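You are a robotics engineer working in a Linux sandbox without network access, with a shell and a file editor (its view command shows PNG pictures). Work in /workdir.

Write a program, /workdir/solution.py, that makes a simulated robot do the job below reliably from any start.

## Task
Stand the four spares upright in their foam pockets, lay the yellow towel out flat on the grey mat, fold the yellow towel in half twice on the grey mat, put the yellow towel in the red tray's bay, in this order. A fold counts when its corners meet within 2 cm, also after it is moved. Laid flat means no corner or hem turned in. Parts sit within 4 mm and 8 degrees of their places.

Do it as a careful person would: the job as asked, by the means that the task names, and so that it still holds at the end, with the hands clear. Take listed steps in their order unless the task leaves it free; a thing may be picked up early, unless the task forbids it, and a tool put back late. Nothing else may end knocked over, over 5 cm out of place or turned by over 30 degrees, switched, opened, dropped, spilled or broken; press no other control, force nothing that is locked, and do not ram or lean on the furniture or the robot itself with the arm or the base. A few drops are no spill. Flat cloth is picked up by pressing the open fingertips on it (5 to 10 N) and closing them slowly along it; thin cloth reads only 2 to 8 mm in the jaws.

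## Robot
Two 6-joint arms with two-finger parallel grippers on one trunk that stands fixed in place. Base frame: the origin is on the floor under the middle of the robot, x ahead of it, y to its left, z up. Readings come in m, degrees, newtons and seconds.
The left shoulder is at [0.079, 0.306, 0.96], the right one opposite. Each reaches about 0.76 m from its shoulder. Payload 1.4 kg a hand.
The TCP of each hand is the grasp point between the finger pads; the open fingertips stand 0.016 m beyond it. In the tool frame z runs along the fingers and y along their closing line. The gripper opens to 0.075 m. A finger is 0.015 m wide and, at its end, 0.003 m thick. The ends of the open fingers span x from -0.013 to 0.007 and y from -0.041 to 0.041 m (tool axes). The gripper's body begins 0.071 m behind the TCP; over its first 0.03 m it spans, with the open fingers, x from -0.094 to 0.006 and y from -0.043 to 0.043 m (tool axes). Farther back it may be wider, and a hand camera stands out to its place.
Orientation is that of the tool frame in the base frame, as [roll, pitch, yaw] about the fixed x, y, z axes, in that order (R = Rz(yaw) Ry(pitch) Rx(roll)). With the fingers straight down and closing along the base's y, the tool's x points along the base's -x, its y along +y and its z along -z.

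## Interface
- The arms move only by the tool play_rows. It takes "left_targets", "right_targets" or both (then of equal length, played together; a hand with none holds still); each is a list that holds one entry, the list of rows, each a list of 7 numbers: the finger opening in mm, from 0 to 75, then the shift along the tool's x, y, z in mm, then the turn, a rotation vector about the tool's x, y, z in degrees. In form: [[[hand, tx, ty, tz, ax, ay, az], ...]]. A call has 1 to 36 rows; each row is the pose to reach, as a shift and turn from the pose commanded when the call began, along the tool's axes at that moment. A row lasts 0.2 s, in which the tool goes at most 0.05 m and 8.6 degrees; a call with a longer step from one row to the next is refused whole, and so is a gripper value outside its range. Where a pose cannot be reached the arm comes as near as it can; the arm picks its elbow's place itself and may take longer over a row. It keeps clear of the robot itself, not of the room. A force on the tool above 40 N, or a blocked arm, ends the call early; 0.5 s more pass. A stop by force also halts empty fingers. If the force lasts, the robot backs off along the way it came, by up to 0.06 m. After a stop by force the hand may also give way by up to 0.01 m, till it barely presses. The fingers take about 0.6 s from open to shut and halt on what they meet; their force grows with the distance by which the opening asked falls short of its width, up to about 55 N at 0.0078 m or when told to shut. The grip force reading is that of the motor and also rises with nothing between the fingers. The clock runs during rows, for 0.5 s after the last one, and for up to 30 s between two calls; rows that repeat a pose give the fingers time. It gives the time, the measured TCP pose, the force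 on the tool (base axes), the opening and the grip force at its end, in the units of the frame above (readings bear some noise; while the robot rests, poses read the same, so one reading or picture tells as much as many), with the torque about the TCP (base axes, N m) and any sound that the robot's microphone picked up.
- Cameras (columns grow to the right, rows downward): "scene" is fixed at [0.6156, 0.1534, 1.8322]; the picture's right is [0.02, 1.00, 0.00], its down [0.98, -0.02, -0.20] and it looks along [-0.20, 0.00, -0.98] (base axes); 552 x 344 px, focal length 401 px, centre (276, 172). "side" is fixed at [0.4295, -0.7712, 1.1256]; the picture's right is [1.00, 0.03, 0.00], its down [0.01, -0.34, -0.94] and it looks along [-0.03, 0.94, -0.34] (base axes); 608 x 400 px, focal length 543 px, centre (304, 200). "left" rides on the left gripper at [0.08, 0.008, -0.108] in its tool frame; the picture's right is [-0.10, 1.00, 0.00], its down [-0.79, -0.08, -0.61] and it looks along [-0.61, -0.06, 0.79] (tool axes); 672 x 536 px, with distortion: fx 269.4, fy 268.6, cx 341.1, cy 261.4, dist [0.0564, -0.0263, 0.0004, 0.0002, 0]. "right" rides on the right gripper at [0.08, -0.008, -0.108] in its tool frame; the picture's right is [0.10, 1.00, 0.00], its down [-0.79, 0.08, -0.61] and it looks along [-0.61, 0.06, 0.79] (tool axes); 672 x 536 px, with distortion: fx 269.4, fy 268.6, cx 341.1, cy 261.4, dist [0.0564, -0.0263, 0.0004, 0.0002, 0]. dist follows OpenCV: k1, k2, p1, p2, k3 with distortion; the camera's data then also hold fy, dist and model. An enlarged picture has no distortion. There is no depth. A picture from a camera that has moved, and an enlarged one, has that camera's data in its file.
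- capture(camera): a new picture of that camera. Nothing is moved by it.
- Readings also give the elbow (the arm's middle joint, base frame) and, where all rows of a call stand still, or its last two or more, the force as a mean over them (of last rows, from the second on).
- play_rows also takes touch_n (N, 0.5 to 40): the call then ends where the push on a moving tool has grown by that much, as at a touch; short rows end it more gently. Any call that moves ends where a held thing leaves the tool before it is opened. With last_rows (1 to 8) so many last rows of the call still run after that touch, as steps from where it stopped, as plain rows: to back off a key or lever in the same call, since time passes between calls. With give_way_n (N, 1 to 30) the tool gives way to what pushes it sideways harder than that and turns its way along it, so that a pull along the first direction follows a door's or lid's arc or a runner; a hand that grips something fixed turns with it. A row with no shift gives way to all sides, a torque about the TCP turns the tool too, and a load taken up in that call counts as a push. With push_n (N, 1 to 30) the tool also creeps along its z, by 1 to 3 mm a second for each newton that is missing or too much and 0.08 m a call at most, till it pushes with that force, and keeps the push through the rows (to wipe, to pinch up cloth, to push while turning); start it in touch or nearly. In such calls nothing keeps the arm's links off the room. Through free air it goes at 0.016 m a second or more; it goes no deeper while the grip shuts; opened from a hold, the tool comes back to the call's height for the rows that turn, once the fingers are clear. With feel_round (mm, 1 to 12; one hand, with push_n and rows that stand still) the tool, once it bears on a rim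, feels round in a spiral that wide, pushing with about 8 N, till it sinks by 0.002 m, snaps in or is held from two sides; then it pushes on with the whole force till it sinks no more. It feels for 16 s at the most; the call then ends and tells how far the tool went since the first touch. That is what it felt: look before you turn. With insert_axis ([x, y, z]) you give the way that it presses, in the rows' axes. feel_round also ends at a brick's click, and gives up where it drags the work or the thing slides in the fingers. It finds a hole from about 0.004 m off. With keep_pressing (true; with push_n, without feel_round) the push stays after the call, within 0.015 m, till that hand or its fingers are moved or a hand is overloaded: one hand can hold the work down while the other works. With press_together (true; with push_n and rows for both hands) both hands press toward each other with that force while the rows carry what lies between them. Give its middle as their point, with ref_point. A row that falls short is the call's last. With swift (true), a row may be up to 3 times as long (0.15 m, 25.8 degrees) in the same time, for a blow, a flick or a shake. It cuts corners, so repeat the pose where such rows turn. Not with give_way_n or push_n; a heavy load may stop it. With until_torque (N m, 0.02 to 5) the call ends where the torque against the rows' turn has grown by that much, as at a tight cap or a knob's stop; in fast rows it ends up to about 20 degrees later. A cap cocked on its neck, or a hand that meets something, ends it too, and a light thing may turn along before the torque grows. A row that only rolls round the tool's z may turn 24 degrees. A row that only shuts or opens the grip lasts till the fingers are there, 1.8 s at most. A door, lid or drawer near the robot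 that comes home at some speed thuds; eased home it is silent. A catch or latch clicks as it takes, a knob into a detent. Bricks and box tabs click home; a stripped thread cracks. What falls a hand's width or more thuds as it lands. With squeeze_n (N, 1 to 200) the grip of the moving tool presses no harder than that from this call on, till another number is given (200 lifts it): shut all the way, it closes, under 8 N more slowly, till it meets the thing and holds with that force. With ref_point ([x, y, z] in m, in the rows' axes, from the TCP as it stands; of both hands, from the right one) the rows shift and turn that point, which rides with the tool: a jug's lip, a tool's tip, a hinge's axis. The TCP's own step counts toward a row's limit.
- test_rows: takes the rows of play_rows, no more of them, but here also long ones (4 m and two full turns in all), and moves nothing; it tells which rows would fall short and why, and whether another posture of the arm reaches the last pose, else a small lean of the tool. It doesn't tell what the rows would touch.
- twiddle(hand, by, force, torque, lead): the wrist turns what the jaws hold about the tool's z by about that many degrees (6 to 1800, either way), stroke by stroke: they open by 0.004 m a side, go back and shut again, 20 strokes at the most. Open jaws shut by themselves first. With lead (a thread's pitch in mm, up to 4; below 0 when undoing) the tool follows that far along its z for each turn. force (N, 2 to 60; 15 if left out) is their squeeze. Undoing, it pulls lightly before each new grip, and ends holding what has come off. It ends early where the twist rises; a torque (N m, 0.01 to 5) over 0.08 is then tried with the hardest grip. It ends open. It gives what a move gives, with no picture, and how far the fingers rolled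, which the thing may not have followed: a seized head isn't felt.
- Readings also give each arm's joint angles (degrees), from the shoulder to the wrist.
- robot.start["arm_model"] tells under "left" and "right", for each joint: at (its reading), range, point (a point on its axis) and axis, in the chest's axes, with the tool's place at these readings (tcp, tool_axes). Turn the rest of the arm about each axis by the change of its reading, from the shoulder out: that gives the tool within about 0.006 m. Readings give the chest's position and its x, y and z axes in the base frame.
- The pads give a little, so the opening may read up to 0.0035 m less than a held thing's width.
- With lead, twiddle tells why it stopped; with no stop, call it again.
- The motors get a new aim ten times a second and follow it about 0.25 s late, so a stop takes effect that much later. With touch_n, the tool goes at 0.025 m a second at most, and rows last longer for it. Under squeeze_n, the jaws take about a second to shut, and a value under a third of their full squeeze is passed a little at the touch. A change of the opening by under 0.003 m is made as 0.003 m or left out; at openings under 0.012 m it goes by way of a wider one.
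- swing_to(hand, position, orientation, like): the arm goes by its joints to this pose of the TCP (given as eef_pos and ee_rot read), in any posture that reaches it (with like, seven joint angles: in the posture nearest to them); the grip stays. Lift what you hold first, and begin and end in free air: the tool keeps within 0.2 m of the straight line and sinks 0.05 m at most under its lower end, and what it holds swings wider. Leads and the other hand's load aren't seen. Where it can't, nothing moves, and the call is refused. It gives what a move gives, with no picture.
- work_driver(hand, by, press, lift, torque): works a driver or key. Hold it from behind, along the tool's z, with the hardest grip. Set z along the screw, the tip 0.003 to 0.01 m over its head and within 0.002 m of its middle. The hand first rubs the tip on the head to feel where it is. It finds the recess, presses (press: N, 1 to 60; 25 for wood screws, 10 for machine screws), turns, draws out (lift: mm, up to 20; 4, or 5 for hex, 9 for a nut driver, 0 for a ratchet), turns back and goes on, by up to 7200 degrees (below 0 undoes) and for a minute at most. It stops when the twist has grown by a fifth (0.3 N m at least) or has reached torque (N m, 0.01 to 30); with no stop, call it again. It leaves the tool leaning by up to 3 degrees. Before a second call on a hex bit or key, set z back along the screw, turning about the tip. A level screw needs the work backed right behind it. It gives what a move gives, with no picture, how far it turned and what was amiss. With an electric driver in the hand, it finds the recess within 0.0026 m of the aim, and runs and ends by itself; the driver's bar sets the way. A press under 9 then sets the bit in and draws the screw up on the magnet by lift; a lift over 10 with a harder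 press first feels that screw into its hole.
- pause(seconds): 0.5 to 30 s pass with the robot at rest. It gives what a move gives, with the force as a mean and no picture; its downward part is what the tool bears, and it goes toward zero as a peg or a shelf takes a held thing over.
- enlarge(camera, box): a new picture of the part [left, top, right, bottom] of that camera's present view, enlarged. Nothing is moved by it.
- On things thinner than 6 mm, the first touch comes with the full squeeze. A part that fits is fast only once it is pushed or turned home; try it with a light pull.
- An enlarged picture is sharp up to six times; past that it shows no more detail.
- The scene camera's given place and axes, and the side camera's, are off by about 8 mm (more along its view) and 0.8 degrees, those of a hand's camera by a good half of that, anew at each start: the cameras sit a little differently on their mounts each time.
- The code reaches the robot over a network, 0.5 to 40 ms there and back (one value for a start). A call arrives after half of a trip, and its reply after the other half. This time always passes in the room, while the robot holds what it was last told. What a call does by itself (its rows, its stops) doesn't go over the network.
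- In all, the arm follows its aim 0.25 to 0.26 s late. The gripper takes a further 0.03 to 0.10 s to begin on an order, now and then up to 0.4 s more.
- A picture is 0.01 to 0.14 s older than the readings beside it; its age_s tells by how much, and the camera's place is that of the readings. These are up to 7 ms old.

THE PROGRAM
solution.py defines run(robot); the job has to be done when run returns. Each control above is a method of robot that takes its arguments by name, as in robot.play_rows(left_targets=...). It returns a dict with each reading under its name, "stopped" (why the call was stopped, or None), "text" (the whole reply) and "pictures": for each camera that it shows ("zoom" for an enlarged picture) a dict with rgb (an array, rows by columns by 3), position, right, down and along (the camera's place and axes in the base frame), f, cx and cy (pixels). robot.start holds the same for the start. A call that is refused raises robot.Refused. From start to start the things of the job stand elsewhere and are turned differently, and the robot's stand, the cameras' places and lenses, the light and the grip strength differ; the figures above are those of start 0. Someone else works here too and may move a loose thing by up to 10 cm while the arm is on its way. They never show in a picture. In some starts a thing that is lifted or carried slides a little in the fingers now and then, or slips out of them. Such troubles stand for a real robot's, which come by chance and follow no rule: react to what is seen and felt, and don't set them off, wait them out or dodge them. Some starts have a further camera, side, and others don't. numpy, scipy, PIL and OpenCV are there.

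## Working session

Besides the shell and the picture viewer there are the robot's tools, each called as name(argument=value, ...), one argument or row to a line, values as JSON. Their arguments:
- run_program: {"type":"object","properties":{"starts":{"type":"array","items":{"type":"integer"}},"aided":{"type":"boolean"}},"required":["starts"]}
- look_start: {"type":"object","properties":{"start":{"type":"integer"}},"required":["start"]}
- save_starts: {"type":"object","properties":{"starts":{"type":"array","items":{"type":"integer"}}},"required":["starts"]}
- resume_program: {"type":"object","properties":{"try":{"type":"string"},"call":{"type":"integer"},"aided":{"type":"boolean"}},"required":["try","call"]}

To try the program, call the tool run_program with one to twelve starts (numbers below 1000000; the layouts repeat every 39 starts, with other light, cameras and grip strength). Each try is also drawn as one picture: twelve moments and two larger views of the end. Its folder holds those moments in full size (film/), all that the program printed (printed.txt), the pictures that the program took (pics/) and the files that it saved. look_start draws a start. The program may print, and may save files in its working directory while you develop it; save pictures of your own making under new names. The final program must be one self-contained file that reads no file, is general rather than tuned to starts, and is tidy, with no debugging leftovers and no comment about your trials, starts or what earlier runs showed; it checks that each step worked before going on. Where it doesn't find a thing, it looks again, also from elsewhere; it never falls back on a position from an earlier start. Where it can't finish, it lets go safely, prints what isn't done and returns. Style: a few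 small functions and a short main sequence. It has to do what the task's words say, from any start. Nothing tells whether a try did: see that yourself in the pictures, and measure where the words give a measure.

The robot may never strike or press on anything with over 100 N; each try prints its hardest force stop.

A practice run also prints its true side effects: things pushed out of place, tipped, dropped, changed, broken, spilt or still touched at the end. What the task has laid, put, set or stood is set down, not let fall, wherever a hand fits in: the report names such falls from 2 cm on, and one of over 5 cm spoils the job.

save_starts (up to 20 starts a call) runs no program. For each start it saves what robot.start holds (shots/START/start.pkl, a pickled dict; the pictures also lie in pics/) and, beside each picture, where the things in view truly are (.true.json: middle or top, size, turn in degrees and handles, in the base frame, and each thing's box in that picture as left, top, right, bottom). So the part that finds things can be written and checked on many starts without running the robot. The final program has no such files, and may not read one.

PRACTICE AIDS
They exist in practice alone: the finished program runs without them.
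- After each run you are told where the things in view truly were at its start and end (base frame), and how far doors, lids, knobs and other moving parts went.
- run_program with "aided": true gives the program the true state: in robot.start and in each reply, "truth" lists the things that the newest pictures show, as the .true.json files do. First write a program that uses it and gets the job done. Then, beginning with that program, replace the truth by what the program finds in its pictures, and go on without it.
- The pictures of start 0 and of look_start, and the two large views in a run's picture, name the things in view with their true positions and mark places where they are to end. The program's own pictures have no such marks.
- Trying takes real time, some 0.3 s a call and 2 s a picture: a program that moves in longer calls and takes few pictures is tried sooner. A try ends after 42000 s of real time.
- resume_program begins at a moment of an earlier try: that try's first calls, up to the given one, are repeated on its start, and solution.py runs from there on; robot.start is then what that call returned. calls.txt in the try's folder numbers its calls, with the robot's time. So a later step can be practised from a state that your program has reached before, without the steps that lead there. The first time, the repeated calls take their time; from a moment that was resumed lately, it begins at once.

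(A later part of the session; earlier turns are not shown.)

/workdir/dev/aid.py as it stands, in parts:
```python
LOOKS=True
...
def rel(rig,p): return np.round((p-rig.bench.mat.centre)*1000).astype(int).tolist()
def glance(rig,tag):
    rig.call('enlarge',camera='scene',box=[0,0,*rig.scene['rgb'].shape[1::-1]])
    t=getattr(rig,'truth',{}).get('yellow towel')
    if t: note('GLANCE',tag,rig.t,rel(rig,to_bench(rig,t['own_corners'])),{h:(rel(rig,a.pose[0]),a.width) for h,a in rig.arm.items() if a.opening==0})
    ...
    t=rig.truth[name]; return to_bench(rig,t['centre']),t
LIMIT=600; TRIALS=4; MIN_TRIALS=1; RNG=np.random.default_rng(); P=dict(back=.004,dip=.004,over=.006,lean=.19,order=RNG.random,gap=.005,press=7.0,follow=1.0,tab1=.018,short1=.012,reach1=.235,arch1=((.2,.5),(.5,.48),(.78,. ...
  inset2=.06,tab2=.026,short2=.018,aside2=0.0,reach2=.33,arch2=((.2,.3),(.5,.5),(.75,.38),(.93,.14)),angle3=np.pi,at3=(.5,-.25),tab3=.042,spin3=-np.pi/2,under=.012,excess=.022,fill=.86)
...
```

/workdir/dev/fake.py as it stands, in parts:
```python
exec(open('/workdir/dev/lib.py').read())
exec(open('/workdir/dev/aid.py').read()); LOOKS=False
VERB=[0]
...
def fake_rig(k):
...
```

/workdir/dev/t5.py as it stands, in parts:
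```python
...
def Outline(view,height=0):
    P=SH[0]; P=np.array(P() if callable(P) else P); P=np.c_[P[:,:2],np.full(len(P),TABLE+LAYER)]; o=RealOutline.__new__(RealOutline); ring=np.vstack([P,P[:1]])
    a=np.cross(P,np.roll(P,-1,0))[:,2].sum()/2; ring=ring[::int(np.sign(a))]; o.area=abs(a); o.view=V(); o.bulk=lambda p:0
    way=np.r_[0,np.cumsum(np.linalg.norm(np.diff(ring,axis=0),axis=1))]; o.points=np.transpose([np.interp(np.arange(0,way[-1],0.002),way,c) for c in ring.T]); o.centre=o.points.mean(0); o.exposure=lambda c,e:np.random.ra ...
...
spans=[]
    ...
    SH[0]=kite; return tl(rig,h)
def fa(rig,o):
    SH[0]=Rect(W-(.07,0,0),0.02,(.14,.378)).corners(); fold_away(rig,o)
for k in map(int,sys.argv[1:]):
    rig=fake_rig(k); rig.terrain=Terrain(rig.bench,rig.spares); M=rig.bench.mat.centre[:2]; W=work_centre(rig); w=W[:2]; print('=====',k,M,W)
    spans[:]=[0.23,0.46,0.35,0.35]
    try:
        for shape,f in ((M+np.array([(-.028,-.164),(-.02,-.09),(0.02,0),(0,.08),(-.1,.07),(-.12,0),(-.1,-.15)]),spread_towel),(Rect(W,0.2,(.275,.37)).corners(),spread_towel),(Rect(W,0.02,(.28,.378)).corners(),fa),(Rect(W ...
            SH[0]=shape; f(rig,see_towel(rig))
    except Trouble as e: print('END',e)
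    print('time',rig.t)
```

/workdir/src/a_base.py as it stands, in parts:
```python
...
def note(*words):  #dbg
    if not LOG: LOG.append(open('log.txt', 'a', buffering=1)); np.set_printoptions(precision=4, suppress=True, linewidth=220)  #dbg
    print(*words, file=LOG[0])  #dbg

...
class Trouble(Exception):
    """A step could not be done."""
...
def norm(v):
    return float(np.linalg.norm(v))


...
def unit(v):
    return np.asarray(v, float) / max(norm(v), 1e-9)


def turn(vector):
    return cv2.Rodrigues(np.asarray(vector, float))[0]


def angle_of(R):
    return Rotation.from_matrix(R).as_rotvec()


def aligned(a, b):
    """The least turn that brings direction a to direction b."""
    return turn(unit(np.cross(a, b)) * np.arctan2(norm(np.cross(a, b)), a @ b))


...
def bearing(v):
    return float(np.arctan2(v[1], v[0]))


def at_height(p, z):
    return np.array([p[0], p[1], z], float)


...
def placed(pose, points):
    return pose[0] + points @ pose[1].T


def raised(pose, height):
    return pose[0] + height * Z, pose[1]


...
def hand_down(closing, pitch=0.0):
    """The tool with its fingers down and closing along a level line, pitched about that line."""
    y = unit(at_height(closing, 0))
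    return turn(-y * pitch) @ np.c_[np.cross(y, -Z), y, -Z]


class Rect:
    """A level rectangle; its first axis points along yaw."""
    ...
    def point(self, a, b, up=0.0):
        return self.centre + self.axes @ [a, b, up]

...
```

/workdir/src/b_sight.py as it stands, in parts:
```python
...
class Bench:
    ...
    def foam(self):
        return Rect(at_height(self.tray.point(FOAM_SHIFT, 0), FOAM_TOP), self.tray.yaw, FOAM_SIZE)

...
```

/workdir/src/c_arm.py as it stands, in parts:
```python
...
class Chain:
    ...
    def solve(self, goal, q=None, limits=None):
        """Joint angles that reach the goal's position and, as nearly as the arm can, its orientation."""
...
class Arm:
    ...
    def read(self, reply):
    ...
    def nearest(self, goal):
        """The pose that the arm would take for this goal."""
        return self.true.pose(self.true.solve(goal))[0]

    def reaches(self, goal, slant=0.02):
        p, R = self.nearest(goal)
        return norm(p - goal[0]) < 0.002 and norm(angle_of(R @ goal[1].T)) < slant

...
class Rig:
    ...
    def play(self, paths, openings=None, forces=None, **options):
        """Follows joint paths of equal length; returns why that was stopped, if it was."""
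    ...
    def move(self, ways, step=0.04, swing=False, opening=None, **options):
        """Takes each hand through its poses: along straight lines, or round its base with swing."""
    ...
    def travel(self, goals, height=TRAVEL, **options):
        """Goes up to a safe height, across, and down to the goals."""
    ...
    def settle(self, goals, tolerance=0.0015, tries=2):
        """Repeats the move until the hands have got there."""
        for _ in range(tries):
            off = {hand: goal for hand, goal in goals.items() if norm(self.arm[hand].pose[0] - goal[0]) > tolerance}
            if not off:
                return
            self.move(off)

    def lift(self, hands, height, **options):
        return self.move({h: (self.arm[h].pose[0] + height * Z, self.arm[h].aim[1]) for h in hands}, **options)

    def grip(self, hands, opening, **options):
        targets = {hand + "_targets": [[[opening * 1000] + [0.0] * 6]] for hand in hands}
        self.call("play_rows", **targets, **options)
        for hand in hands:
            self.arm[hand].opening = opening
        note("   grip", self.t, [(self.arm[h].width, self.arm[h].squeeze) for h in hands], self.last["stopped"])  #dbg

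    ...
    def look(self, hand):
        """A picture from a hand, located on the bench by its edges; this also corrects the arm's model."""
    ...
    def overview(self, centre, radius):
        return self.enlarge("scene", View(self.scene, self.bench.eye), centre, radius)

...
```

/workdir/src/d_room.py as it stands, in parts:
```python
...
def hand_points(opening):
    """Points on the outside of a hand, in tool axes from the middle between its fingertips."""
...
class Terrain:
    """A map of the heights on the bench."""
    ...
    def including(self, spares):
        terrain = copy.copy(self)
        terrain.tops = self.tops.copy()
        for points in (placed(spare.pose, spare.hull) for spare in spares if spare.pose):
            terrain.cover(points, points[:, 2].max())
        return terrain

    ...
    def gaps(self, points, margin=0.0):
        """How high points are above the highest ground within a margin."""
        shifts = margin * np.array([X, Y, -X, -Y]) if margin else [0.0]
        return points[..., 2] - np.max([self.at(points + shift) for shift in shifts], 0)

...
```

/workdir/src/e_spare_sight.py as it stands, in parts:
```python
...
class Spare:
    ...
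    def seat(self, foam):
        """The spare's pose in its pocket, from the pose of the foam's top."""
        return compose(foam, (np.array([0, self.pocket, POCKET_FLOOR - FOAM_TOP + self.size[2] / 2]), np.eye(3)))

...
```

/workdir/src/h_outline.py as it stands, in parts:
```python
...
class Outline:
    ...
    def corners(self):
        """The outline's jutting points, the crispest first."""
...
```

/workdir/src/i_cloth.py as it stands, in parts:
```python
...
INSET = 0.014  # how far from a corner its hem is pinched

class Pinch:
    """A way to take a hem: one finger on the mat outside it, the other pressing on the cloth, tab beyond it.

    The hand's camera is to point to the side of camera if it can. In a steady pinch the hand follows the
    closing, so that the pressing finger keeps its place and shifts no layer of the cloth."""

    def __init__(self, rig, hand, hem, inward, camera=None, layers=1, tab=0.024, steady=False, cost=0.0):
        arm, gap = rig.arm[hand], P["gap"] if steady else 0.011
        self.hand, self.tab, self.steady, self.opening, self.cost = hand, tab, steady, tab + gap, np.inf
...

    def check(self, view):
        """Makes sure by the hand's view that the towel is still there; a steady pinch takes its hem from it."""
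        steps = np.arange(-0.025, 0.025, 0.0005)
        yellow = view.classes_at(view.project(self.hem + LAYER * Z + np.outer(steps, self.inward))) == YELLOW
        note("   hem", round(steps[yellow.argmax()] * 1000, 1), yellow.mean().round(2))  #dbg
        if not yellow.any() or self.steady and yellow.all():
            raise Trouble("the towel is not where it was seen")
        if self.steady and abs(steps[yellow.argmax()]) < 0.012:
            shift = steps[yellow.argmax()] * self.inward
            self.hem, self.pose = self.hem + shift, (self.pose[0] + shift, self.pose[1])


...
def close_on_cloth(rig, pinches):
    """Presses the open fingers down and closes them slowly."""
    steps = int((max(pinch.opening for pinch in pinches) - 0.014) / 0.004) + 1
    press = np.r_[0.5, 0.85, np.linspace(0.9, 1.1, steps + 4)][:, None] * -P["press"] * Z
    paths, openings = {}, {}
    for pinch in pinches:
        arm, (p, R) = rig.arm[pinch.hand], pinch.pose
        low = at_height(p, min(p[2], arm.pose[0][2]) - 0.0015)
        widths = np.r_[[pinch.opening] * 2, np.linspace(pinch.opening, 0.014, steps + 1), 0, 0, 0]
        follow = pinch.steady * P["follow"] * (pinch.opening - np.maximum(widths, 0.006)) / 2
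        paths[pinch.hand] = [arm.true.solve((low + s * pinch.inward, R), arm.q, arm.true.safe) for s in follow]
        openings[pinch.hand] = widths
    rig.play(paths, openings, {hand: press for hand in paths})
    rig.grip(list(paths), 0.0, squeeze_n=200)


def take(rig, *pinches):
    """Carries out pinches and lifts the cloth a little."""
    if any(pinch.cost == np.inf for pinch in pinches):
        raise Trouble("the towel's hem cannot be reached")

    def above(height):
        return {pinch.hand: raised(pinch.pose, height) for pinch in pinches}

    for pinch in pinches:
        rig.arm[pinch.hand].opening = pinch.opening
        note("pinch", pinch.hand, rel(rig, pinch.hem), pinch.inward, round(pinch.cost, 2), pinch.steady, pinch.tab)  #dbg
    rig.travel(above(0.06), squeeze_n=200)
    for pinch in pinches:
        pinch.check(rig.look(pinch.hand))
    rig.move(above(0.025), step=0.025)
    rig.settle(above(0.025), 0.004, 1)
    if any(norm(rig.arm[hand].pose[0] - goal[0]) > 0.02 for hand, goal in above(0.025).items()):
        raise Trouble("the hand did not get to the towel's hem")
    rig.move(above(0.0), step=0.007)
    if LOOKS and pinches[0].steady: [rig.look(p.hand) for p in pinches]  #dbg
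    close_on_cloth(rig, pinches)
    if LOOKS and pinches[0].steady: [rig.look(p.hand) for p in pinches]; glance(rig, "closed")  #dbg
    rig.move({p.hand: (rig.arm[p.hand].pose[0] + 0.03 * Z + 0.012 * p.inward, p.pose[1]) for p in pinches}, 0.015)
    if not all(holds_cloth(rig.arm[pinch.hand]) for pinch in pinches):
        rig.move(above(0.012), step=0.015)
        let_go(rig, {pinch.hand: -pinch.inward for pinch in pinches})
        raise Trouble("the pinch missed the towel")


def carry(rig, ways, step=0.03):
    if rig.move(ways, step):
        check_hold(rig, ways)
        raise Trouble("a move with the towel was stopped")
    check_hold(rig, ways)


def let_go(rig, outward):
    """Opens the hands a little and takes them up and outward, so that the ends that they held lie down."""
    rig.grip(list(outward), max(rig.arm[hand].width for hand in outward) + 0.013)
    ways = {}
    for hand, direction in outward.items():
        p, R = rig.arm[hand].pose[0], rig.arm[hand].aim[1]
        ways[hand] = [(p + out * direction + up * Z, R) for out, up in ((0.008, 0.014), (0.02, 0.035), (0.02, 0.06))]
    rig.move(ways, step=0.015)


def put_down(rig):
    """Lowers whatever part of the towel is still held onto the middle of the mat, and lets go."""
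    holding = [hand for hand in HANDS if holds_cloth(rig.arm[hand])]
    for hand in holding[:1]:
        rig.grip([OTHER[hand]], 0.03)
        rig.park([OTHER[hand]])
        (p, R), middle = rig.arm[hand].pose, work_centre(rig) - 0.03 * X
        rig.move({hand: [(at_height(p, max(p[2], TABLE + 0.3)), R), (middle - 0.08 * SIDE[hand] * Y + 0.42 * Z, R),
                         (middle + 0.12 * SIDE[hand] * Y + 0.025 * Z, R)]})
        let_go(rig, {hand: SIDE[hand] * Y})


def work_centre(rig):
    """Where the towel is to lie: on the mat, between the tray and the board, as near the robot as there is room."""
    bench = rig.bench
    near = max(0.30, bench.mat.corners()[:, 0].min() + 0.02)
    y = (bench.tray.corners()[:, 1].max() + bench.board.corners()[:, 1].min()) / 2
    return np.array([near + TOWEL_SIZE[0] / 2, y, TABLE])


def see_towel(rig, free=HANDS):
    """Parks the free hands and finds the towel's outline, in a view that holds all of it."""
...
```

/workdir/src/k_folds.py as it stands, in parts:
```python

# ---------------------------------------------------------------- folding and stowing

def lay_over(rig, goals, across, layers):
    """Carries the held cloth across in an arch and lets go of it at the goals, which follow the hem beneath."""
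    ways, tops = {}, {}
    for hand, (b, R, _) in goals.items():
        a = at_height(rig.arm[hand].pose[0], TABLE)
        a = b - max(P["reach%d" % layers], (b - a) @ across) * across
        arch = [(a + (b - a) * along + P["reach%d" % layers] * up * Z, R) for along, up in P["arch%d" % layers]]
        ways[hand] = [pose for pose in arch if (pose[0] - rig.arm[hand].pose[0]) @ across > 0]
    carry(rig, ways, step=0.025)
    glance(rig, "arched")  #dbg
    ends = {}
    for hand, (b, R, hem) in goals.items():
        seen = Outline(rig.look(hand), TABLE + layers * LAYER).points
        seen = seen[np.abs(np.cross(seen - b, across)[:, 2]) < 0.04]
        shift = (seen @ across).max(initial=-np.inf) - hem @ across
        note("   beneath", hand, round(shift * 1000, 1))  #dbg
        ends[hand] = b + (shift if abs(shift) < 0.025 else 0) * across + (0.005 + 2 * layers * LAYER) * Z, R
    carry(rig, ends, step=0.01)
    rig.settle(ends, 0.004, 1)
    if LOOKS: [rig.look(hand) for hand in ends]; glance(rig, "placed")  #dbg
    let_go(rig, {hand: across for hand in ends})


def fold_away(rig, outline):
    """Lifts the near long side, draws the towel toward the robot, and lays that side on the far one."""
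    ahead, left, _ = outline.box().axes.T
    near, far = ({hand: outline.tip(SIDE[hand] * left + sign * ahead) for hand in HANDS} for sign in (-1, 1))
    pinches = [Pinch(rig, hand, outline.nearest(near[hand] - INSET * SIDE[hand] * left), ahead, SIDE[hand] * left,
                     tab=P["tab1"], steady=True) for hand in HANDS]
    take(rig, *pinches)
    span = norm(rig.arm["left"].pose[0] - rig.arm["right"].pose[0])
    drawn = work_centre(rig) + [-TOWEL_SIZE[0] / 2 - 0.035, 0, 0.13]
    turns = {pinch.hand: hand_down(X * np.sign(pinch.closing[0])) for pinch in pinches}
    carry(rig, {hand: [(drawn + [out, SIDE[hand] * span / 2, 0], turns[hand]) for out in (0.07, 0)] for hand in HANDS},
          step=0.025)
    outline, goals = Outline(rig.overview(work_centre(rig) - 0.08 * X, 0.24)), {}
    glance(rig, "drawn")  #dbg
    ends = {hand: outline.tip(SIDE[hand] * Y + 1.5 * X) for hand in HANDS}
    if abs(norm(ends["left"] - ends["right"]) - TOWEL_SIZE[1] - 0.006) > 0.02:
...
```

View /workdir/v/a.png

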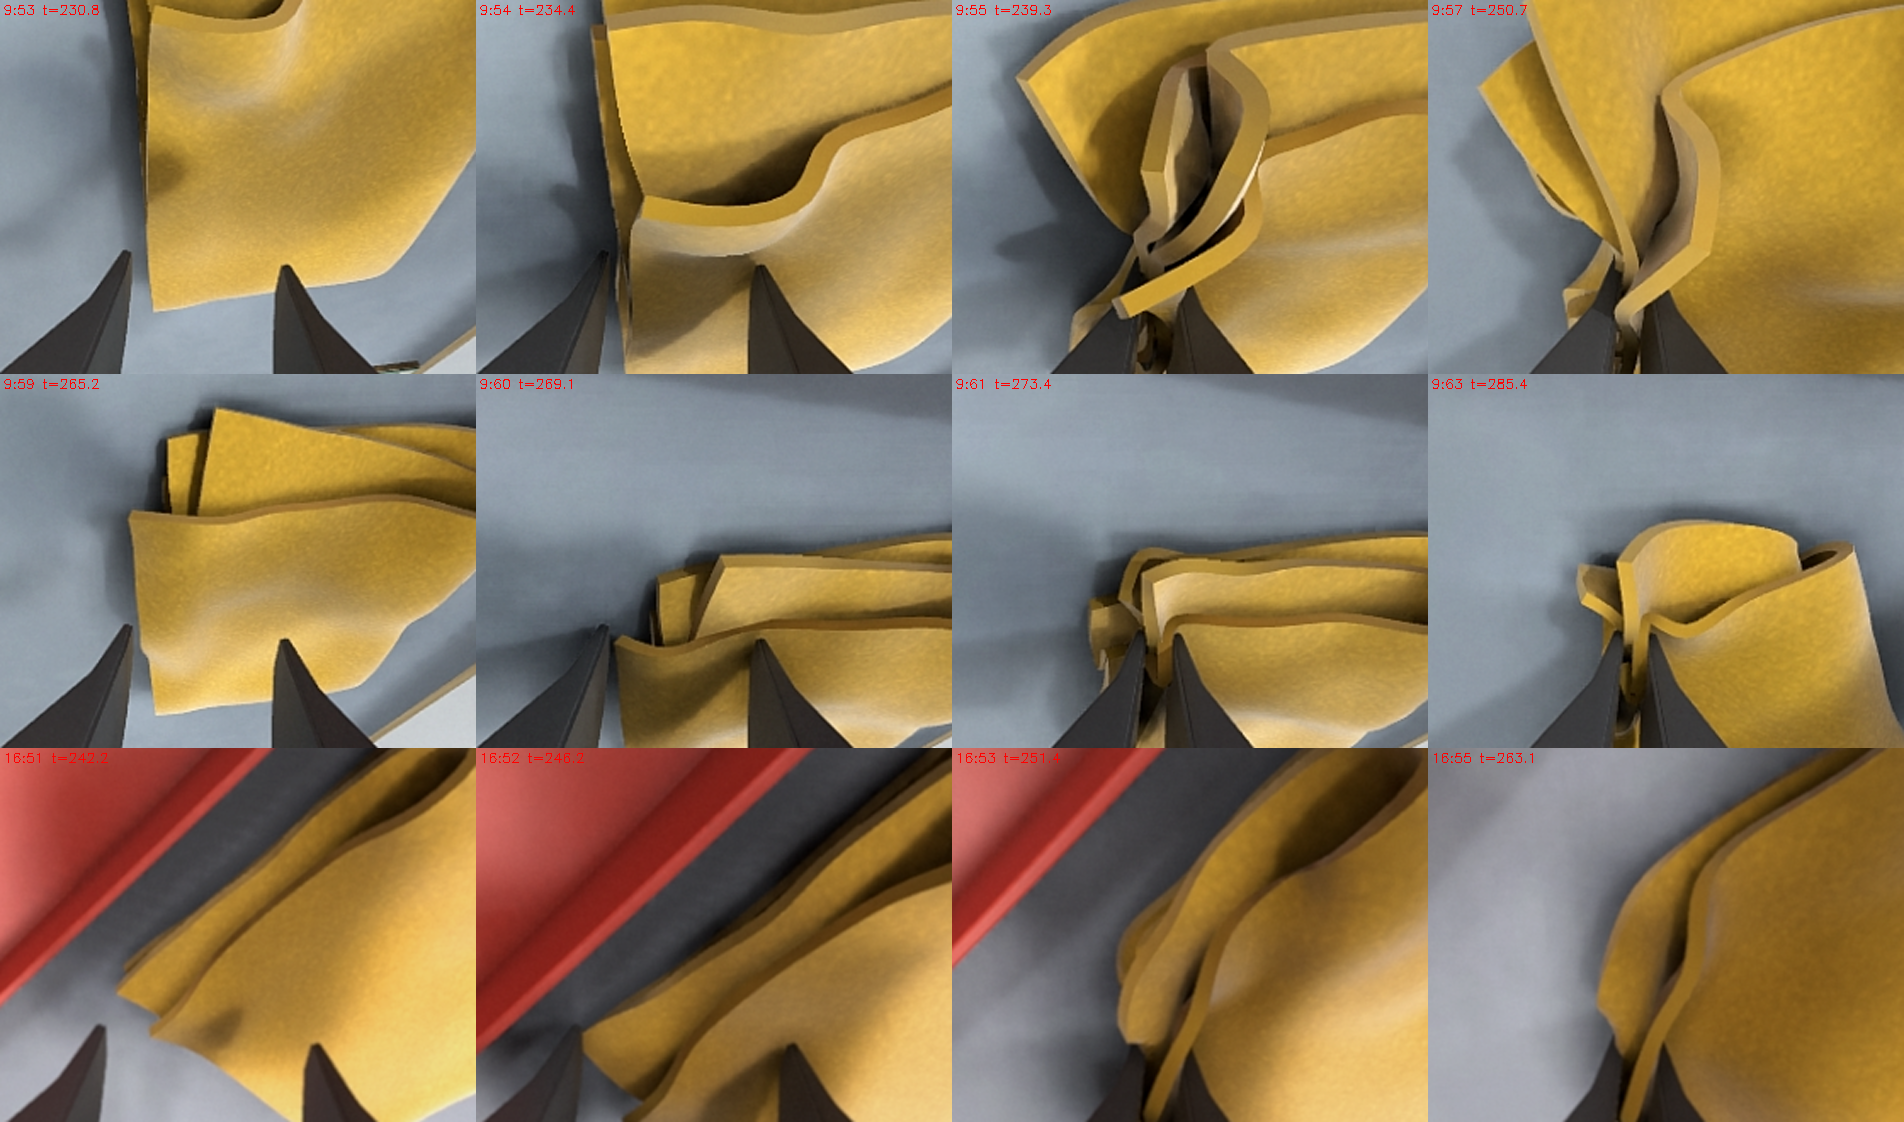

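```bash
cd /workdir; cp -r src dev/src_017; python3 - <<'E'
s=open('src/i_cloth.py').read()
old=s[s.index('class Pinch:'):s.index('    def check(self, view):')]
new='''def leaning(R, toward, lean):
    """A hand that is turned so that its fingers point this much more toward a level direction."""
    return turn(np.cross(toward, Z) * lean) @ R


class Pinch:
    """A way to take a hem: one finger on the mat outside it, the other pressing on the cloth, tab beyond it.

    The hand's camera is to point to the side of camera if it can. In a steady pinch the hand follows the
    closing, so that the pressing finger keeps its place and shifts no layer of the cloth; with scoop it also
    leans over by up to that much, so that the other finger stays on the mat and gets under all the layers."""

    def __init__(self, rig, hand, hem, inward, camera=None, layers=1, tab=0.024, steady=False, scoop=0.0, cost=0.0):
        arm, gap = rig.arm[hand], P["gap"] if steady else 0.011
        self.hand, self.tab, self.steady, self.scoop, self.cost = hand, tab, steady, scoop, np.inf
        self.inward, self.thickness = unit(at_height(inward, 0)), layers * LAYER + P["loose"] * (layers > 1)
        self.hem = at_height(hem, rig.terrain.at(hem + 0.01 * self.inward))
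        camera, ways = arm.base - self.hem if camera is None else camera, []
        for closing in (self.inward, -self.inward):
            wrong_side = hand_down(closing)[:, 0] @ camera < 0
            for pitch, lean in itertools.product(np.arange(-5, 6) * 0.14, (0, 0.1, 0.2, -0.1)):
                price = cost + abs(pitch) + (lean if scoop and lean > 0 else 3 * abs(lean)) + wrong_side
                ways.append((price, closing, pitch, lean + np.arctan2(self.thickness, tab + gap)))
        for price, self.closing, self.pitch, self.lean in sorted(ways, key=first):
            self.opening = (tab + gap) / np.cos(self.lean)
            pose = self.pose()
            room = rig.terrain.gaps(placed(pose, hand_points(round(self.opening, 3))), 0.002).min()
            if room > -0.006 and arm.reaches(pose) and arm.reaches((pose[0] + 0.02 * (self.inward + Z), pose[1]), 0.06):
                self.cost = price
                break

    def pose(self, width=1.0):
        """The hand's pose when the fingers have closed to this width."""
        width = np.clip(width, 0.006, self.opening) if self.steady else self.opening
        lean = np.clip(np.arcsin(min(1, self.thickness / width)), self.lean, max(self.lean, self.scoop))
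        up = max(np.sin(lean) * width / 2, self.thickness - np.sin(lean) * width / 2) + abs(np.sin(self.pitch)) * 0.008
        return (self.hem + self.inward * (self.tab - np.cos(lean) * width / 2) + up * Z,
                leaning(hand_down(self.closing, self.pitch), self.inward, lean))

'''
s=s.replace(old,new)
s=s.replace('''            shift = steps[yellow.argmax()] * self.inward
            self.hem, self.pose = self.hem + shift, (self.pose[0] + shift, self.pose[1])
''','''            self.hem = self.hem + steps[yellow.argmax()] * self.inward
''')
s=s.replace('''        arm, (p, R) = rig.arm[pinch.hand], pinch.pose
        low = at_height(p, min(p[2], arm.pose[0][2]) - 0.0015)
''','''        arm = rig.arm[pinch.hand]
        lower = min(0, (arm.pose[0] - pinch.pose()[0])[2]) - 0.0015
''')
s=s.replace('''        follow = pinch.steady * P["follow"] * (pinch.opening - np.maximum(widths, 0.006)) / 2
        paths[pinch.hand] = [arm.true.solve((low + s * pinch.inward, R), arm.q, arm.true.safe) for s in follow]
''','''        paths[pinch.hand] = [arm.true.solve(raised(pinch.pose(w), lower), arm.q, arm.true.safe) for w in widths]
''')
s=s.replace('raised(pinch.pose, height)','raised(pinch.pose(), height)')
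s=s.replace('0.012 * p.inward, p.pose[1]) for p in pinches}','0.012 * p.inward, p.pose(0)[1]) for p in pinches}')
s=s.replace('round(pinch.cost, 2), pinch.steady, pinch.tab)','round(pinch.cost, 2), pinch.steady, pinch.tab, "pitch", round(np.degrees(pinch.pitch)), "lean", round(np.degrees(pinch.lean)))')
old=s[s.index('def let_go'):s.index('def put_down')]
new='''def let_go(rig, outward):
    """Opens the hands a little and takes them up and outward, so that the ends that they held lie down."""
    rig.grip(list(outward), max(rig.arm[hand].width for hand in outward) + 0.013)
    ways = {}
    for hand, direction in outward.items():
        p, R = rig.arm[hand].pose[0], rig.arm[hand].aim[1]
        back = unit(Z + max(0.0, direction @ R[:, 2] / R[2, 2]) * direction)
        ways[hand] = [(p + out * direction + up * back, R) for out, up in ((0.008, 0.014), (0.02, 0.035), (0.02, 0.06))]
    rig.move(ways, step=0.015)


'''
s=s.replace(old,new)
s=s.replace('''    y = (bench.tray.corners()[:, 1].max() + bench.board.corners()[:, 1].min()) / 2
    return np.array([near + TOWEL_SIZE[0] / 2, y, TABLE])''','''    right, left = bench.tray.corners()[:, 1].max(), bench.board.corners()[:, 1].min()
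    y = max((right + left) / 2, min(right + 0.045 + TOWEL_SIZE[1] / 2, left - 0.012 - TOWEL_SIZE[1] / 2))
    return np.array([near + TOWEL_SIZE[0] / 2, y, TABLE])''')
open('src/i_cloth.py','w').write(s)

open('src/k_folds.py','w').write('''

# ---------------------------------------------------------------- folding and stowing

def lay_over(rig, goals, across, layers):
    """Carries the held cloth across in an arch and lets go of it at the goals, which follow the hem beneath.

    The fingers come to point back along the cloth, so that its hem is not bent up."""
    ways, ends, reach, lean = {}, {}, P["reach%d" % layers], P["lean%d" % layers]
    for hand, (b, R, _) in goals.items():
        a = b - max(reach, (b - rig.arm[hand].pose[0]) @ across) * across
        arch = [(a + (b - a) * along + reach * up * Z, leaning(R, -across, lean * min(1, 1.4 * along)))
                for along, up in P["arch%d" % layers]]
        ways[hand] = [pose for pose in arch if (pose[0] - rig.arm[hand].pose[0]) @ across > 0]
    carry(rig, ways, step=0.025)
    glance(rig, "arched")  #dbg
    for hand, (b, R, hem) in goals.items():
        seen = Outline(rig.look(hand), TABLE + layers * LAYER).points
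        seen = seen[np.abs(np.cross(seen - b, across)[:, 2]) < 0.04]
        shift = (seen @ across).max(initial=-np.inf) - hem @ across
        note("   beneath", hand, round(shift * 1000, 1))  #dbg
        ends[hand] = b + (shift if abs(shift) < 0.025 else 0) * across + P["end%d" % layers] * Z, leaning(R, -across, lean)
    carry(rig, ends, step=0.01)
    rig.settle(ends, 0.004, 1)
    if LOOKS: [rig.look(hand) for hand in ends]; glance(rig, "placed"); note("   lean", [np.degrees(np.arcsin(-rig.arm[h].pose[1][:, 2] @ across)).round() for h in ends])  #dbg
    let_go(rig, {hand: across for hand in ends})
    glance(rig, "let go")  #dbg


def fold_away(rig, outline):
    """Lifts the near long side, draws the towel toward the robot, and lays that side on the far one."""
    ahead, left, _ = outline.box().axes.T
    near = {hand: outline.tip(SIDE[hand] * left - ahead) for hand in HANDS}
    pinches = [Pinch(rig, hand, outline.nearest(near[hand] - INSET * SIDE[hand] * left), ahead, SIDE[hand] * left,
                     tab=P["tab1"], steady=True) for hand in HANDS]
    take(rig, *pinches)
    span = norm(rig.arm["left"].pose[0] - rig.arm["right"].pose[0])
    drawn = np.array([max(0.24, rig.bench.mat.corners()[:, 0].min() - 0.045), work_centre(rig)[1], TABLE + 0.14])
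    turns = {pinch.hand: hand_down(X * np.sign(pinch.closing[0])) for pinch in pinches}
    carry(rig, {hand: [(drawn + [out, SIDE[hand] * span / 2, 0], turns[hand]) for out in (0.07, 0)] for hand in HANDS},
          step=0.025)
    outline, goals = Outline(rig.overview(work_centre(rig) - 0.08 * X, 0.24)), {}
    glance(rig, "drawn")  #dbg
    ends = {hand: outline.tip(SIDE[hand] * Y + 1.5 * X) for hand in HANDS}
    if abs(norm(ends["left"] - ends["right"]) - TOWEL_SIZE[1] - 0.006) > 0.02:
        raise Trouble("the towel's far corners are not in view")
    left = unit(ends["left"] - ends["right"])
    ahead, middle = np.cross(left, Z), at_height((ends["left"] + ends["right"]) / 2, TABLE)
    for hand in HANDS:
        goal = middle + SIDE[hand] * (span / 2 + 0.002) * left - P["short1"] * ahead
        goals[hand] = goal, turn(Z * bearing(ahead)) @ turns[hand], ends[hand]
        note("FOLD", hand, "start", rel(rig, near[hand]), "end", rel(rig, ends[hand]), "b", rel(rig, goal), "w", rig.arm[hand].width)  #dbg
    lay_over(rig, goals, ahead, 1)


def fold_across(rig, outline):
    """Folds the right end of the strip onto the left one."""
    ahead, left, _ = outline.box().axes.T
    start, end = outline.tip(ahead - left), outline.tip(ahead + left)
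    pinch = Pinch(rig, "left", outline.nearest(start - P["inset2"] * ahead), left, layers=2, tab=P["tab2"], steady=True)
    take(rig, pinch)
    hem = outline.nearest(end - P["inset2"] * ahead)
    goal = at_height(hem, TABLE) - P["short2"] * left + P["aside2"] * ahead
    note("FOLD left start", rel(rig, start), "end", rel(rig, end), "b", rel(rig, goal), "w", rig.arm["left"].width)  #dbg
    lay_over(rig, {"left": (goal, hand_down(pinch.closing), hem)}, left, 2)


def smooth_corner(rig, hand, outline, outward):
    """Strokes the folded towel's loose corners outward with the closed fingers, and presses them flat."""
    arm, corner = rig.arm[hand], outline.tip(outward)
    floor = at_height(corner, rig.terrain.at(corner - 0.02 * outward))
    R = max((hand_down(sign * outward) for sign in (1, -1)), key=lambda R: R[:, 0] @ (arm.base - corner))
    way = [(floor - back * outward + up * Z, R) for back, up in ((0.06, 0.05), (0.055, 0.024), (P["pat"], 0.016))]
    arm.opening = 0.0
    rig.travel({hand: way[0]})
    rig.move({hand: way[1:]}, step=0.01)
    low = arm.true.solve((floor - P["pat"] * outward + 0.008 * Z, R), arm.q, arm.true.safe)
    rig.play({hand: [low] * P["hold"]}, forces={hand: -P["patn"] * Z})
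    glance(rig, "pressed")  #dbg
    rig.lift([hand], 0.05, step=0.02)
    arm.opening = 0.03


def stow(rig, outline, bay=None):
    """Takes the folded towel by its spine, and lays it in the bay with its loose hems at the far end."""
    box, bay = outline.box(), bay or rig.bench.bay
    inward, length = box.axes[:, 1], box.size[1] - 0.6 * P["tab3"]
    hem = outline.nearest(box.point(P["at3"], -box.size[1] / 2))
    pinch = Pinch(rig, "right", hem, inward, -X, 4, P["tab3"], steady=True, scoop=P["scoop"])
    take(rig, pinch)
    note("STOW w", rig.arm["right"].width, {k: v for k, v in P.items() if k.endswith("3")})  #dbg
    held, R = pinch.hem + 0.6 * pinch.tab * inward, leaning(hand_down(pinch.closing), inward, P["lean3"])
    lifting = ((0.3, 0.5), (0.6, 0.9), (0.7, 1.25))
    carry(rig, {"right": [(held + length * (ahead * inward + up * Z), R) for ahead, up in lifting]}, step=0.025)
    along = bay.axes[:, 0]
    R, goal = aligned(inward, along) @ R, bay.point(P["goal3"] - length / 2, -P["at3"])
    carry(rig, {"right": (goal + length * (P["laying"][0][0] * along + 1.3 * Z), R)}, step=0.025)
    if LOOKS: rig.look("right"); glance(rig, "hanging")  #dbg
    carry(rig, {"right": [(goal + length * (ahead * along + up * Z), R) for ahead, up in P["laying"]]}, step=0.02)
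    if LOOKS: rig.look("right"); glance(rig, "placed")  #dbg
    let_go(rig, {"right": -0.3 * along})
''')
s=open('dev/aid.py').read()
a=s.index('gap=.005'); b=s.index('\nTN=')
s=s[:a]+'''gap=.005,press=7.0,loose=.001,tab1=.018,short1=.012,reach1=.235,arch1=((.2,.5),(.5,.48),(.78,.3),(.93,.15)),lean1=.5,end1=.011,
  inset2=.05,tab2=.024,short2=.016,aside2=0.0,reach2=.33,arch2=((.2,.3),(.5,.5),(.75,.38),(.93,.14)),lean2=.7,end2=.017,
  at3=0.0,tab3=.036,scoop=.7,lean3=.2,goal3=.015,laying=((.98,1.08),(.85,.95),(.5,.66),(.12,.28),(0,.1)),pat=.016,patn=5.0,hold=6,under=.012,excess=.022,fill=.86)'''+s[b:]
open('dev/aid.py','w').write(s)
s=open('dev/t5.py').read()
s=s[:s.index('def fa(')]+'''def fa(rig,o):
    SH[0]=Rect(S,0.02,(.14,.378)).corners(); fold_away(rig,o)
for k in map(int,sys.argv[2:]):
    rig=fake_rig(k); 
    for sp in rig.spares: sp.pose=sp.seat(rig.bench.foam.pose)
    rig.terrain=Terrain(rig.bench,rig.spares).including(rig.spares); M=rig.bench.mat.centre[:2]; W=work_centre(rig); w=W[:2]; print('=====',k,M,W)
    S=W.copy(); S[0]=max(.24,M[0]-.27)+.13
    spans[:]=[0.23,0.46,0.35,0.35]; low=[0]; play=rig.play
    def pl(paths,*a,**kw):
        for h,path in paths.items():
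            for q in path:
                pose=rig.arm[h].true.pose(q)[0]; g=rig.terrain.gaps(placed(pose,hand_points(round(max(.008,rig.arm[h].opening),3)))); 
                if g.min()<-0.008 and g.min()<low[0]-0.003: low[0]=g.min(); print('  COLLIDES',h,pose[0],round(g.min(),3))
        return play(paths,*a,**kw)
    rig.play=pl
    steps=((M+np.array([(-.028,-.164),(-.02,-.09),(0.02,0),(0,.08),(-.1,.07),(-.12,0),(-.1,-.15)]),spread_towel),(Rect(W,0.2,(.275,.37)).corners(),spread_towel),(Rect(W,0.02,(.28,.378)).corners(),fa),(Rect(S,0.02,(.14,.378)).corners(),fold_across),
      (Rect(S+(0,.094,0),0.02,(.14,.19)).corners(),lambda r,o:smooth_corner(r,'left',o,unit(X+Y))),(Rect(S+(0,.094,0),0.02,(.14,.19)).corners(),stow),(Rect(rig.bench.bay.centre,0.02,(.19,.14)).corners(),lambda r,o:smooth_corner(r,'right',o,unit(X-Y))))
    for shape,f in steps[int(sys.argv[1]):]:
        try:
            SH[0]=shape; low[0]=0; f(rig,see_towel(rig)); a=rig.arm; print('   end tilt',[np.degrees(np.arcsin(a[h].pose[1][:2,2])).round() for h in HANDS])
        except Trouble as e: print('END',e)
    print('time',rig.t)
'''
open('dev/t5.py','w').write(s)
E
python3 dev/t5.py 2 14 0 17 2 9 1 2>&1 | grep -v -E "^(TOWEL|FOLD|STOW)"
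```

```text
===== 14 [0.39  0.235] [0.4375 0.25   0.735 ]
pinch left [-96, 187, 0] [0.9998 0.02   0.    ] 0.0 True 0.018 pitch 0 lean 7
pinch right [-89, -163, 0] [0.9998 0.02   0.    ] 0.0 True 0.018 pitch 0 lean 7
  COLLIDES right [0.3094 0.0639 0.7234] -0.012
  UNREACHED right [0.3141 0.0709 0.8478] 0.032
   end tilt [array([-19.,   2.]), array([-3., 22.])]
pinch left [4, -174, 0] [-0.02    0.9998  0.    ] 0.0 True 0.024 pitch 0 lean 14
   end tilt [array([  3., -38.]), array([ 0., -0.])]
   end tilt [array([-0.,  0.]), array([ 0., -0.])]
pinch right [-18, 14, 0] [-0.02    0.9998  0.    ] 0.48 True 0.036 pitch 16 lean 29
  COLLIDES right [0.3714 0.2744 0.7422] -0.008
  COLLIDES right [0.3482 0.24   0.6885] -0.052
  UNREACHED right [0.3694 0.3716 0.8866] 0.007
  UNREACHED right [0.3691 0.3885 0.9455] 0.009
   end tilt [array([-0.,  0.]), array([10.,  4.])]
   end tilt [array([-0.,  0.]), array([0., 0.])]
time 123.5
===== 0 [0.54  0.185] [0.4725 0.2    0.735 ]
pinch left [-211, 187, 0] [0.9998 0.02   0.    ] 0.0 True 0.018 pitch 0 lean 7
pinch right [-204, -163, 0] [0.9998 0.02   0.    ] 0.0 True 0.018 pitch 0 lean 7
  COLLIDES right [0.3423 0.015  0.725 ] -0.011
  UNREACHED left [0.4895 0.3811 0.7776] 0.01
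  UNREACHED left [0.5003 0.3813 0.8001] 0.01
   end tilt [array([-4., -8.]), array([-2., 19.])]
  UNREACHED left [0.5088 0.3808 0.91  ] 0.018
pinch left [-116, -174, 0] [-0.02    0.9998  0.    ] 0.0 True 0.024 pitch 0 lean 14
  UNREACHED left [0.4236 0.0209 0.91  ] 0.015
  COLLIDES left [0.4227 0.036  0.7258] -0.011
   end tilt [array([  1., -40.]), array([-0.,  0.])]
   end tilt [array([0., 0.]), array([-0.,  0.])]
pinch right [-138, 14, 0] [-0.02    0.9998  0.    ] 0.34 True 0.036 pitch 8 lean 29
  COLLIDES right [0.4014 0.2244 0.7411] -0.009
  COLLIDES right [0.3805 0.198  0.6961] -0.043
   end tilt [array([-0.,  0.]), array([11.,  0.])]
   end tilt [array([-0.,  0.]), array([20.,  4.])]
time 128.1
===== 17 [0.54  0.085] [0.4725 0.1    0.735 ]
pinch left [-211, 187, 0] [0.9998 0.02   0.    ] 0.0 True 0.018 pitch 0 lean 7
pinch right [-204, -163, 0] [0.9998 0.02   0.    ] 0.0 True 0.018 pitch 0 lean 7
  UNREACHED left [0.5    0.2805 0.8003] 0.014
   end tilt [array([-6., -5.]), array([-12.,  14.])]
  UNREACHED left [0.5126 0.2779 0.91  ] 0.021
pinch left [-116, -174, 0] [-0.02    0.9998  0.    ] 0.42 True 0.024 pitch 24 lean 14
  COLLIDES left [ 0.4081 -0.0554  0.7237] -0.016
   end tilt [array([  1., -40.]), array([ 0., -0.])]
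   end tilt [array([0., 0.]), array([ 0., -0.])]
pinch right [-138, 14, 0] [-0.02    0.9998  0.    ] 0.0 True 0.036 pitch 0 lean 18
  COLLIDES right [0.4013 0.1266 0.74  ] -0.01
  COLLIDES right [0.3867 0.1088 0.7121] -0.027
   end tilt [array([0., 0.]), array([11.,  0.])]
   end tilt [array([0., 0.]), array([18.,  1.])]
time 123.6
===== 2 [0.49  0.235] [0.4375 0.2457 0.735 ]
pinch left [-196, 183, 0] [0.9998 0.02   0.    ] 0.0 True 0.018 pitch 0 lean 7
pinch right [-189, -167, 0] [0.9998 0.02   0.    ] 0.0 True 0.018 pitch 0 lean 7
  COLLIDES right [0.3094 0.0597 0.7237] -0.012
   end tilt [array([-19.,   2.]), array([-3., 22.])]
pinch left [-96, -178, 0] [-0.02    0.9998  0.    ] 0.0 True 0.024 pitch 0 lean 14
   end tilt [array([  2., -38.]), array([ 0., -0.])]
   end tilt [array([-0.,  0.]), array([ 0., -0.])]
pinch right [-118, 10, 0] [-0.02    0.9998  0.    ] 0.48 True 0.036 pitch 16 lean 29
  COLLIDES right [0.3714 0.2701 0.7422] -0.008
  COLLIDES right [0.3481 0.2358 0.6891] -0.051
  UNREACHED right [0.3691 0.3842 0.9455] 0.007
   end tilt [array([-0.,  0.]), array([11.,  0.])]
   end tilt [array([-0.,  0.]), array([12.,  4.])]
time 124.1
===== 9 [0.39  0.135] [0.4375 0.15   0.735 ]
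pinch left [-96, 187, 0] [0.9998 0.02   0.    ] 0.0 True 0.018 pitch 0 lean 7
pinch right [-89, -163, 0] [0.9998 0.02   0.    ] 0.0 True 0.018 pitch 0 lean 7
   end tilt [array([-19.,   0.]), array([-17.,  18.])]
pinch left [4, -174, 0] [-0.02    0.9998  0.    ] 0.14 True 0.024 pitch 8 lean 14
  UNREACHED left [ 0.3936 -0.0291  0.91  ] 0.011
  COLLIDES left [ 0.3893 -0.01    0.7277] -0.01
   end tilt [array([  1., -40.]), array([ 0., -0.])]
   end tilt [array([ 0., -0.]), array([ 0., -0.])]
pinch right [-18, 14, 0] [-0.02    0.9998  0.    ] 0.0 True 0.036 pitch 0 lean 18
  COLLIDES right [0.3713 0.1766 0.74  ] -0.01
  COLLIDES right [0.3572 0.1553 0.7092] -0.03
   end tilt [array([0., 0.]), array([11.,  0.])]
   end tilt [array([0., 0.]), array([0., 0.])]
time 122.9
===== 1 [0.49  0.135] [0.4375 0.15   0.735 ]
pinch left [-196, 187, 0] [0.9998 0.02   0.    ] 0.0 True 0.018 pitch 0 lean 7
pinch right [-189, -163, 0] [0.9998 0.02   0.    ] 0.0 True 0.018 pitch 0 lean 7
   end tilt [array([-19.,   0.]), array([-17.,  18.])]
pinch left [-96, -174, 0] [-0.02    0.9998  0.    ] 0.14 True 0.024 pitch 8 lean 14
  UNREACHED left [ 0.3936 -0.0291  0.91  ] 0.011
  COLLIDES left [ 0.3893 -0.01    0.7277] -0.01
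   end tilt [array([  1., -40.]), array([ 0., -0.])]
   end tilt [array([-0., -0.]), array([ 0., -0.])]
pinch right [-118, 14, 0] [-0.02    0.9998  0.    ] 0.0 True 0.036 pitch 0 lean 18
  COLLIDES right [0.3713 0.1766 0.74  ] -0.01
  COLLIDES right [0.3572 0.1553 0.7092] -0.03
   end tilt [array([0., 0.]), array([11.,  0.])]
   end tilt [array([0., 0.]), array([8., 1.])]
time 127.7
```

```bash
cd /workdir; wc -l src/*.py; cat > dev/t35.py <<'E'
exec(open('/workdir/dev/fake.py').read())
from scipy.optimize import least_squares
rig=fake_rig(0); a=rig.arm['left']; c=a.true
print(np.degrees(c.range).round(),np.degrees(c.easy).round())
for p,lean,cam in (((.4895,.3811,.7776),.5,1),((.5088,.3808,.91),.5,1),((.5,.2805,.8),.5,1),((.4236,.0209,.91),-.24,0),((.55,0,.95),0,0)):
    R=leaning(hand_down(-X),-X,lean) if cam else leaning(hand_down(Y),Y,-lean)
    goal=(np.array(p),R); t=time.time(); q=c.solve(goal); t=time.time()-t; P,RR=c.pose(q)[0]
    def f(q):
        P,RR=c.pose(q)[0]; return np.r_[goal[0]-P,0.007*angle_of(goal[1]@RR.T)]
    r=least_squares(f,q,bounds=(c.easy[0]-1e-9,c.easy[1]+1e-9))
    print(np.degrees(q).round(),round(norm(P-p)*1000,1),np.degrees(norm(angle_of(R@RR.T))).round(),round(t*1000),'|',np.degrees(r.x).round(),round(norm(r.fun[:3])*1000,1),np.degrees(norm(r.fun[3:])/0.007).round())
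E
python3 dev/t35.py
```

```text
  126 src/a_base.py
  220 src/b_sight.py
  345 src/c_arm.py
   65 src/d_room.py
  181 src/e_spare_sight.py
  133 src/f_spare_plans.py
  251 src/g_spare_moves.py
   77 src/h_outline.py
  171 src/i_cloth.py
  173 src/j_towel.py
  101 src/k_folds.py
   54 src/l_main.py
 1897 total
[[-148.  -88.    2.  -88.    2. -118.]
 [ 173.  118.  175.   88.  178.  118.]] [[-144.  -84.   32.  -84.    6. -114.]
 [ 169.  114.  171.   84.  174.  114.]]
[-10.  73.  32.  84.  99.  24.] 11.1 58.0 9 | [-14.  68.  44.  84.  96.  78.] 0.0 12.0
[-13.  56.  32.  84.  83.  -1.] 21.0 87.0 11 | [-14.  48.  48.  84.  94.  78.] 0.1 28.0
[ 2. 70. 32. 84. 95. 21.] 14.8 73.0 11 | [-3. 63. 48. 84. 90. 88.] 0.0 14.0
[36. 57. 32. 84. 84. -9.] 15.4 51.0 11 | [ 38.  53.  40.  84. 101.  38.] 0.0 12.0
[29. 54. 32. 63. 89. 32.] 0.1 31.0 4 | [29. 54. 32. 63. 89. 32.] 0.1 31.0
```

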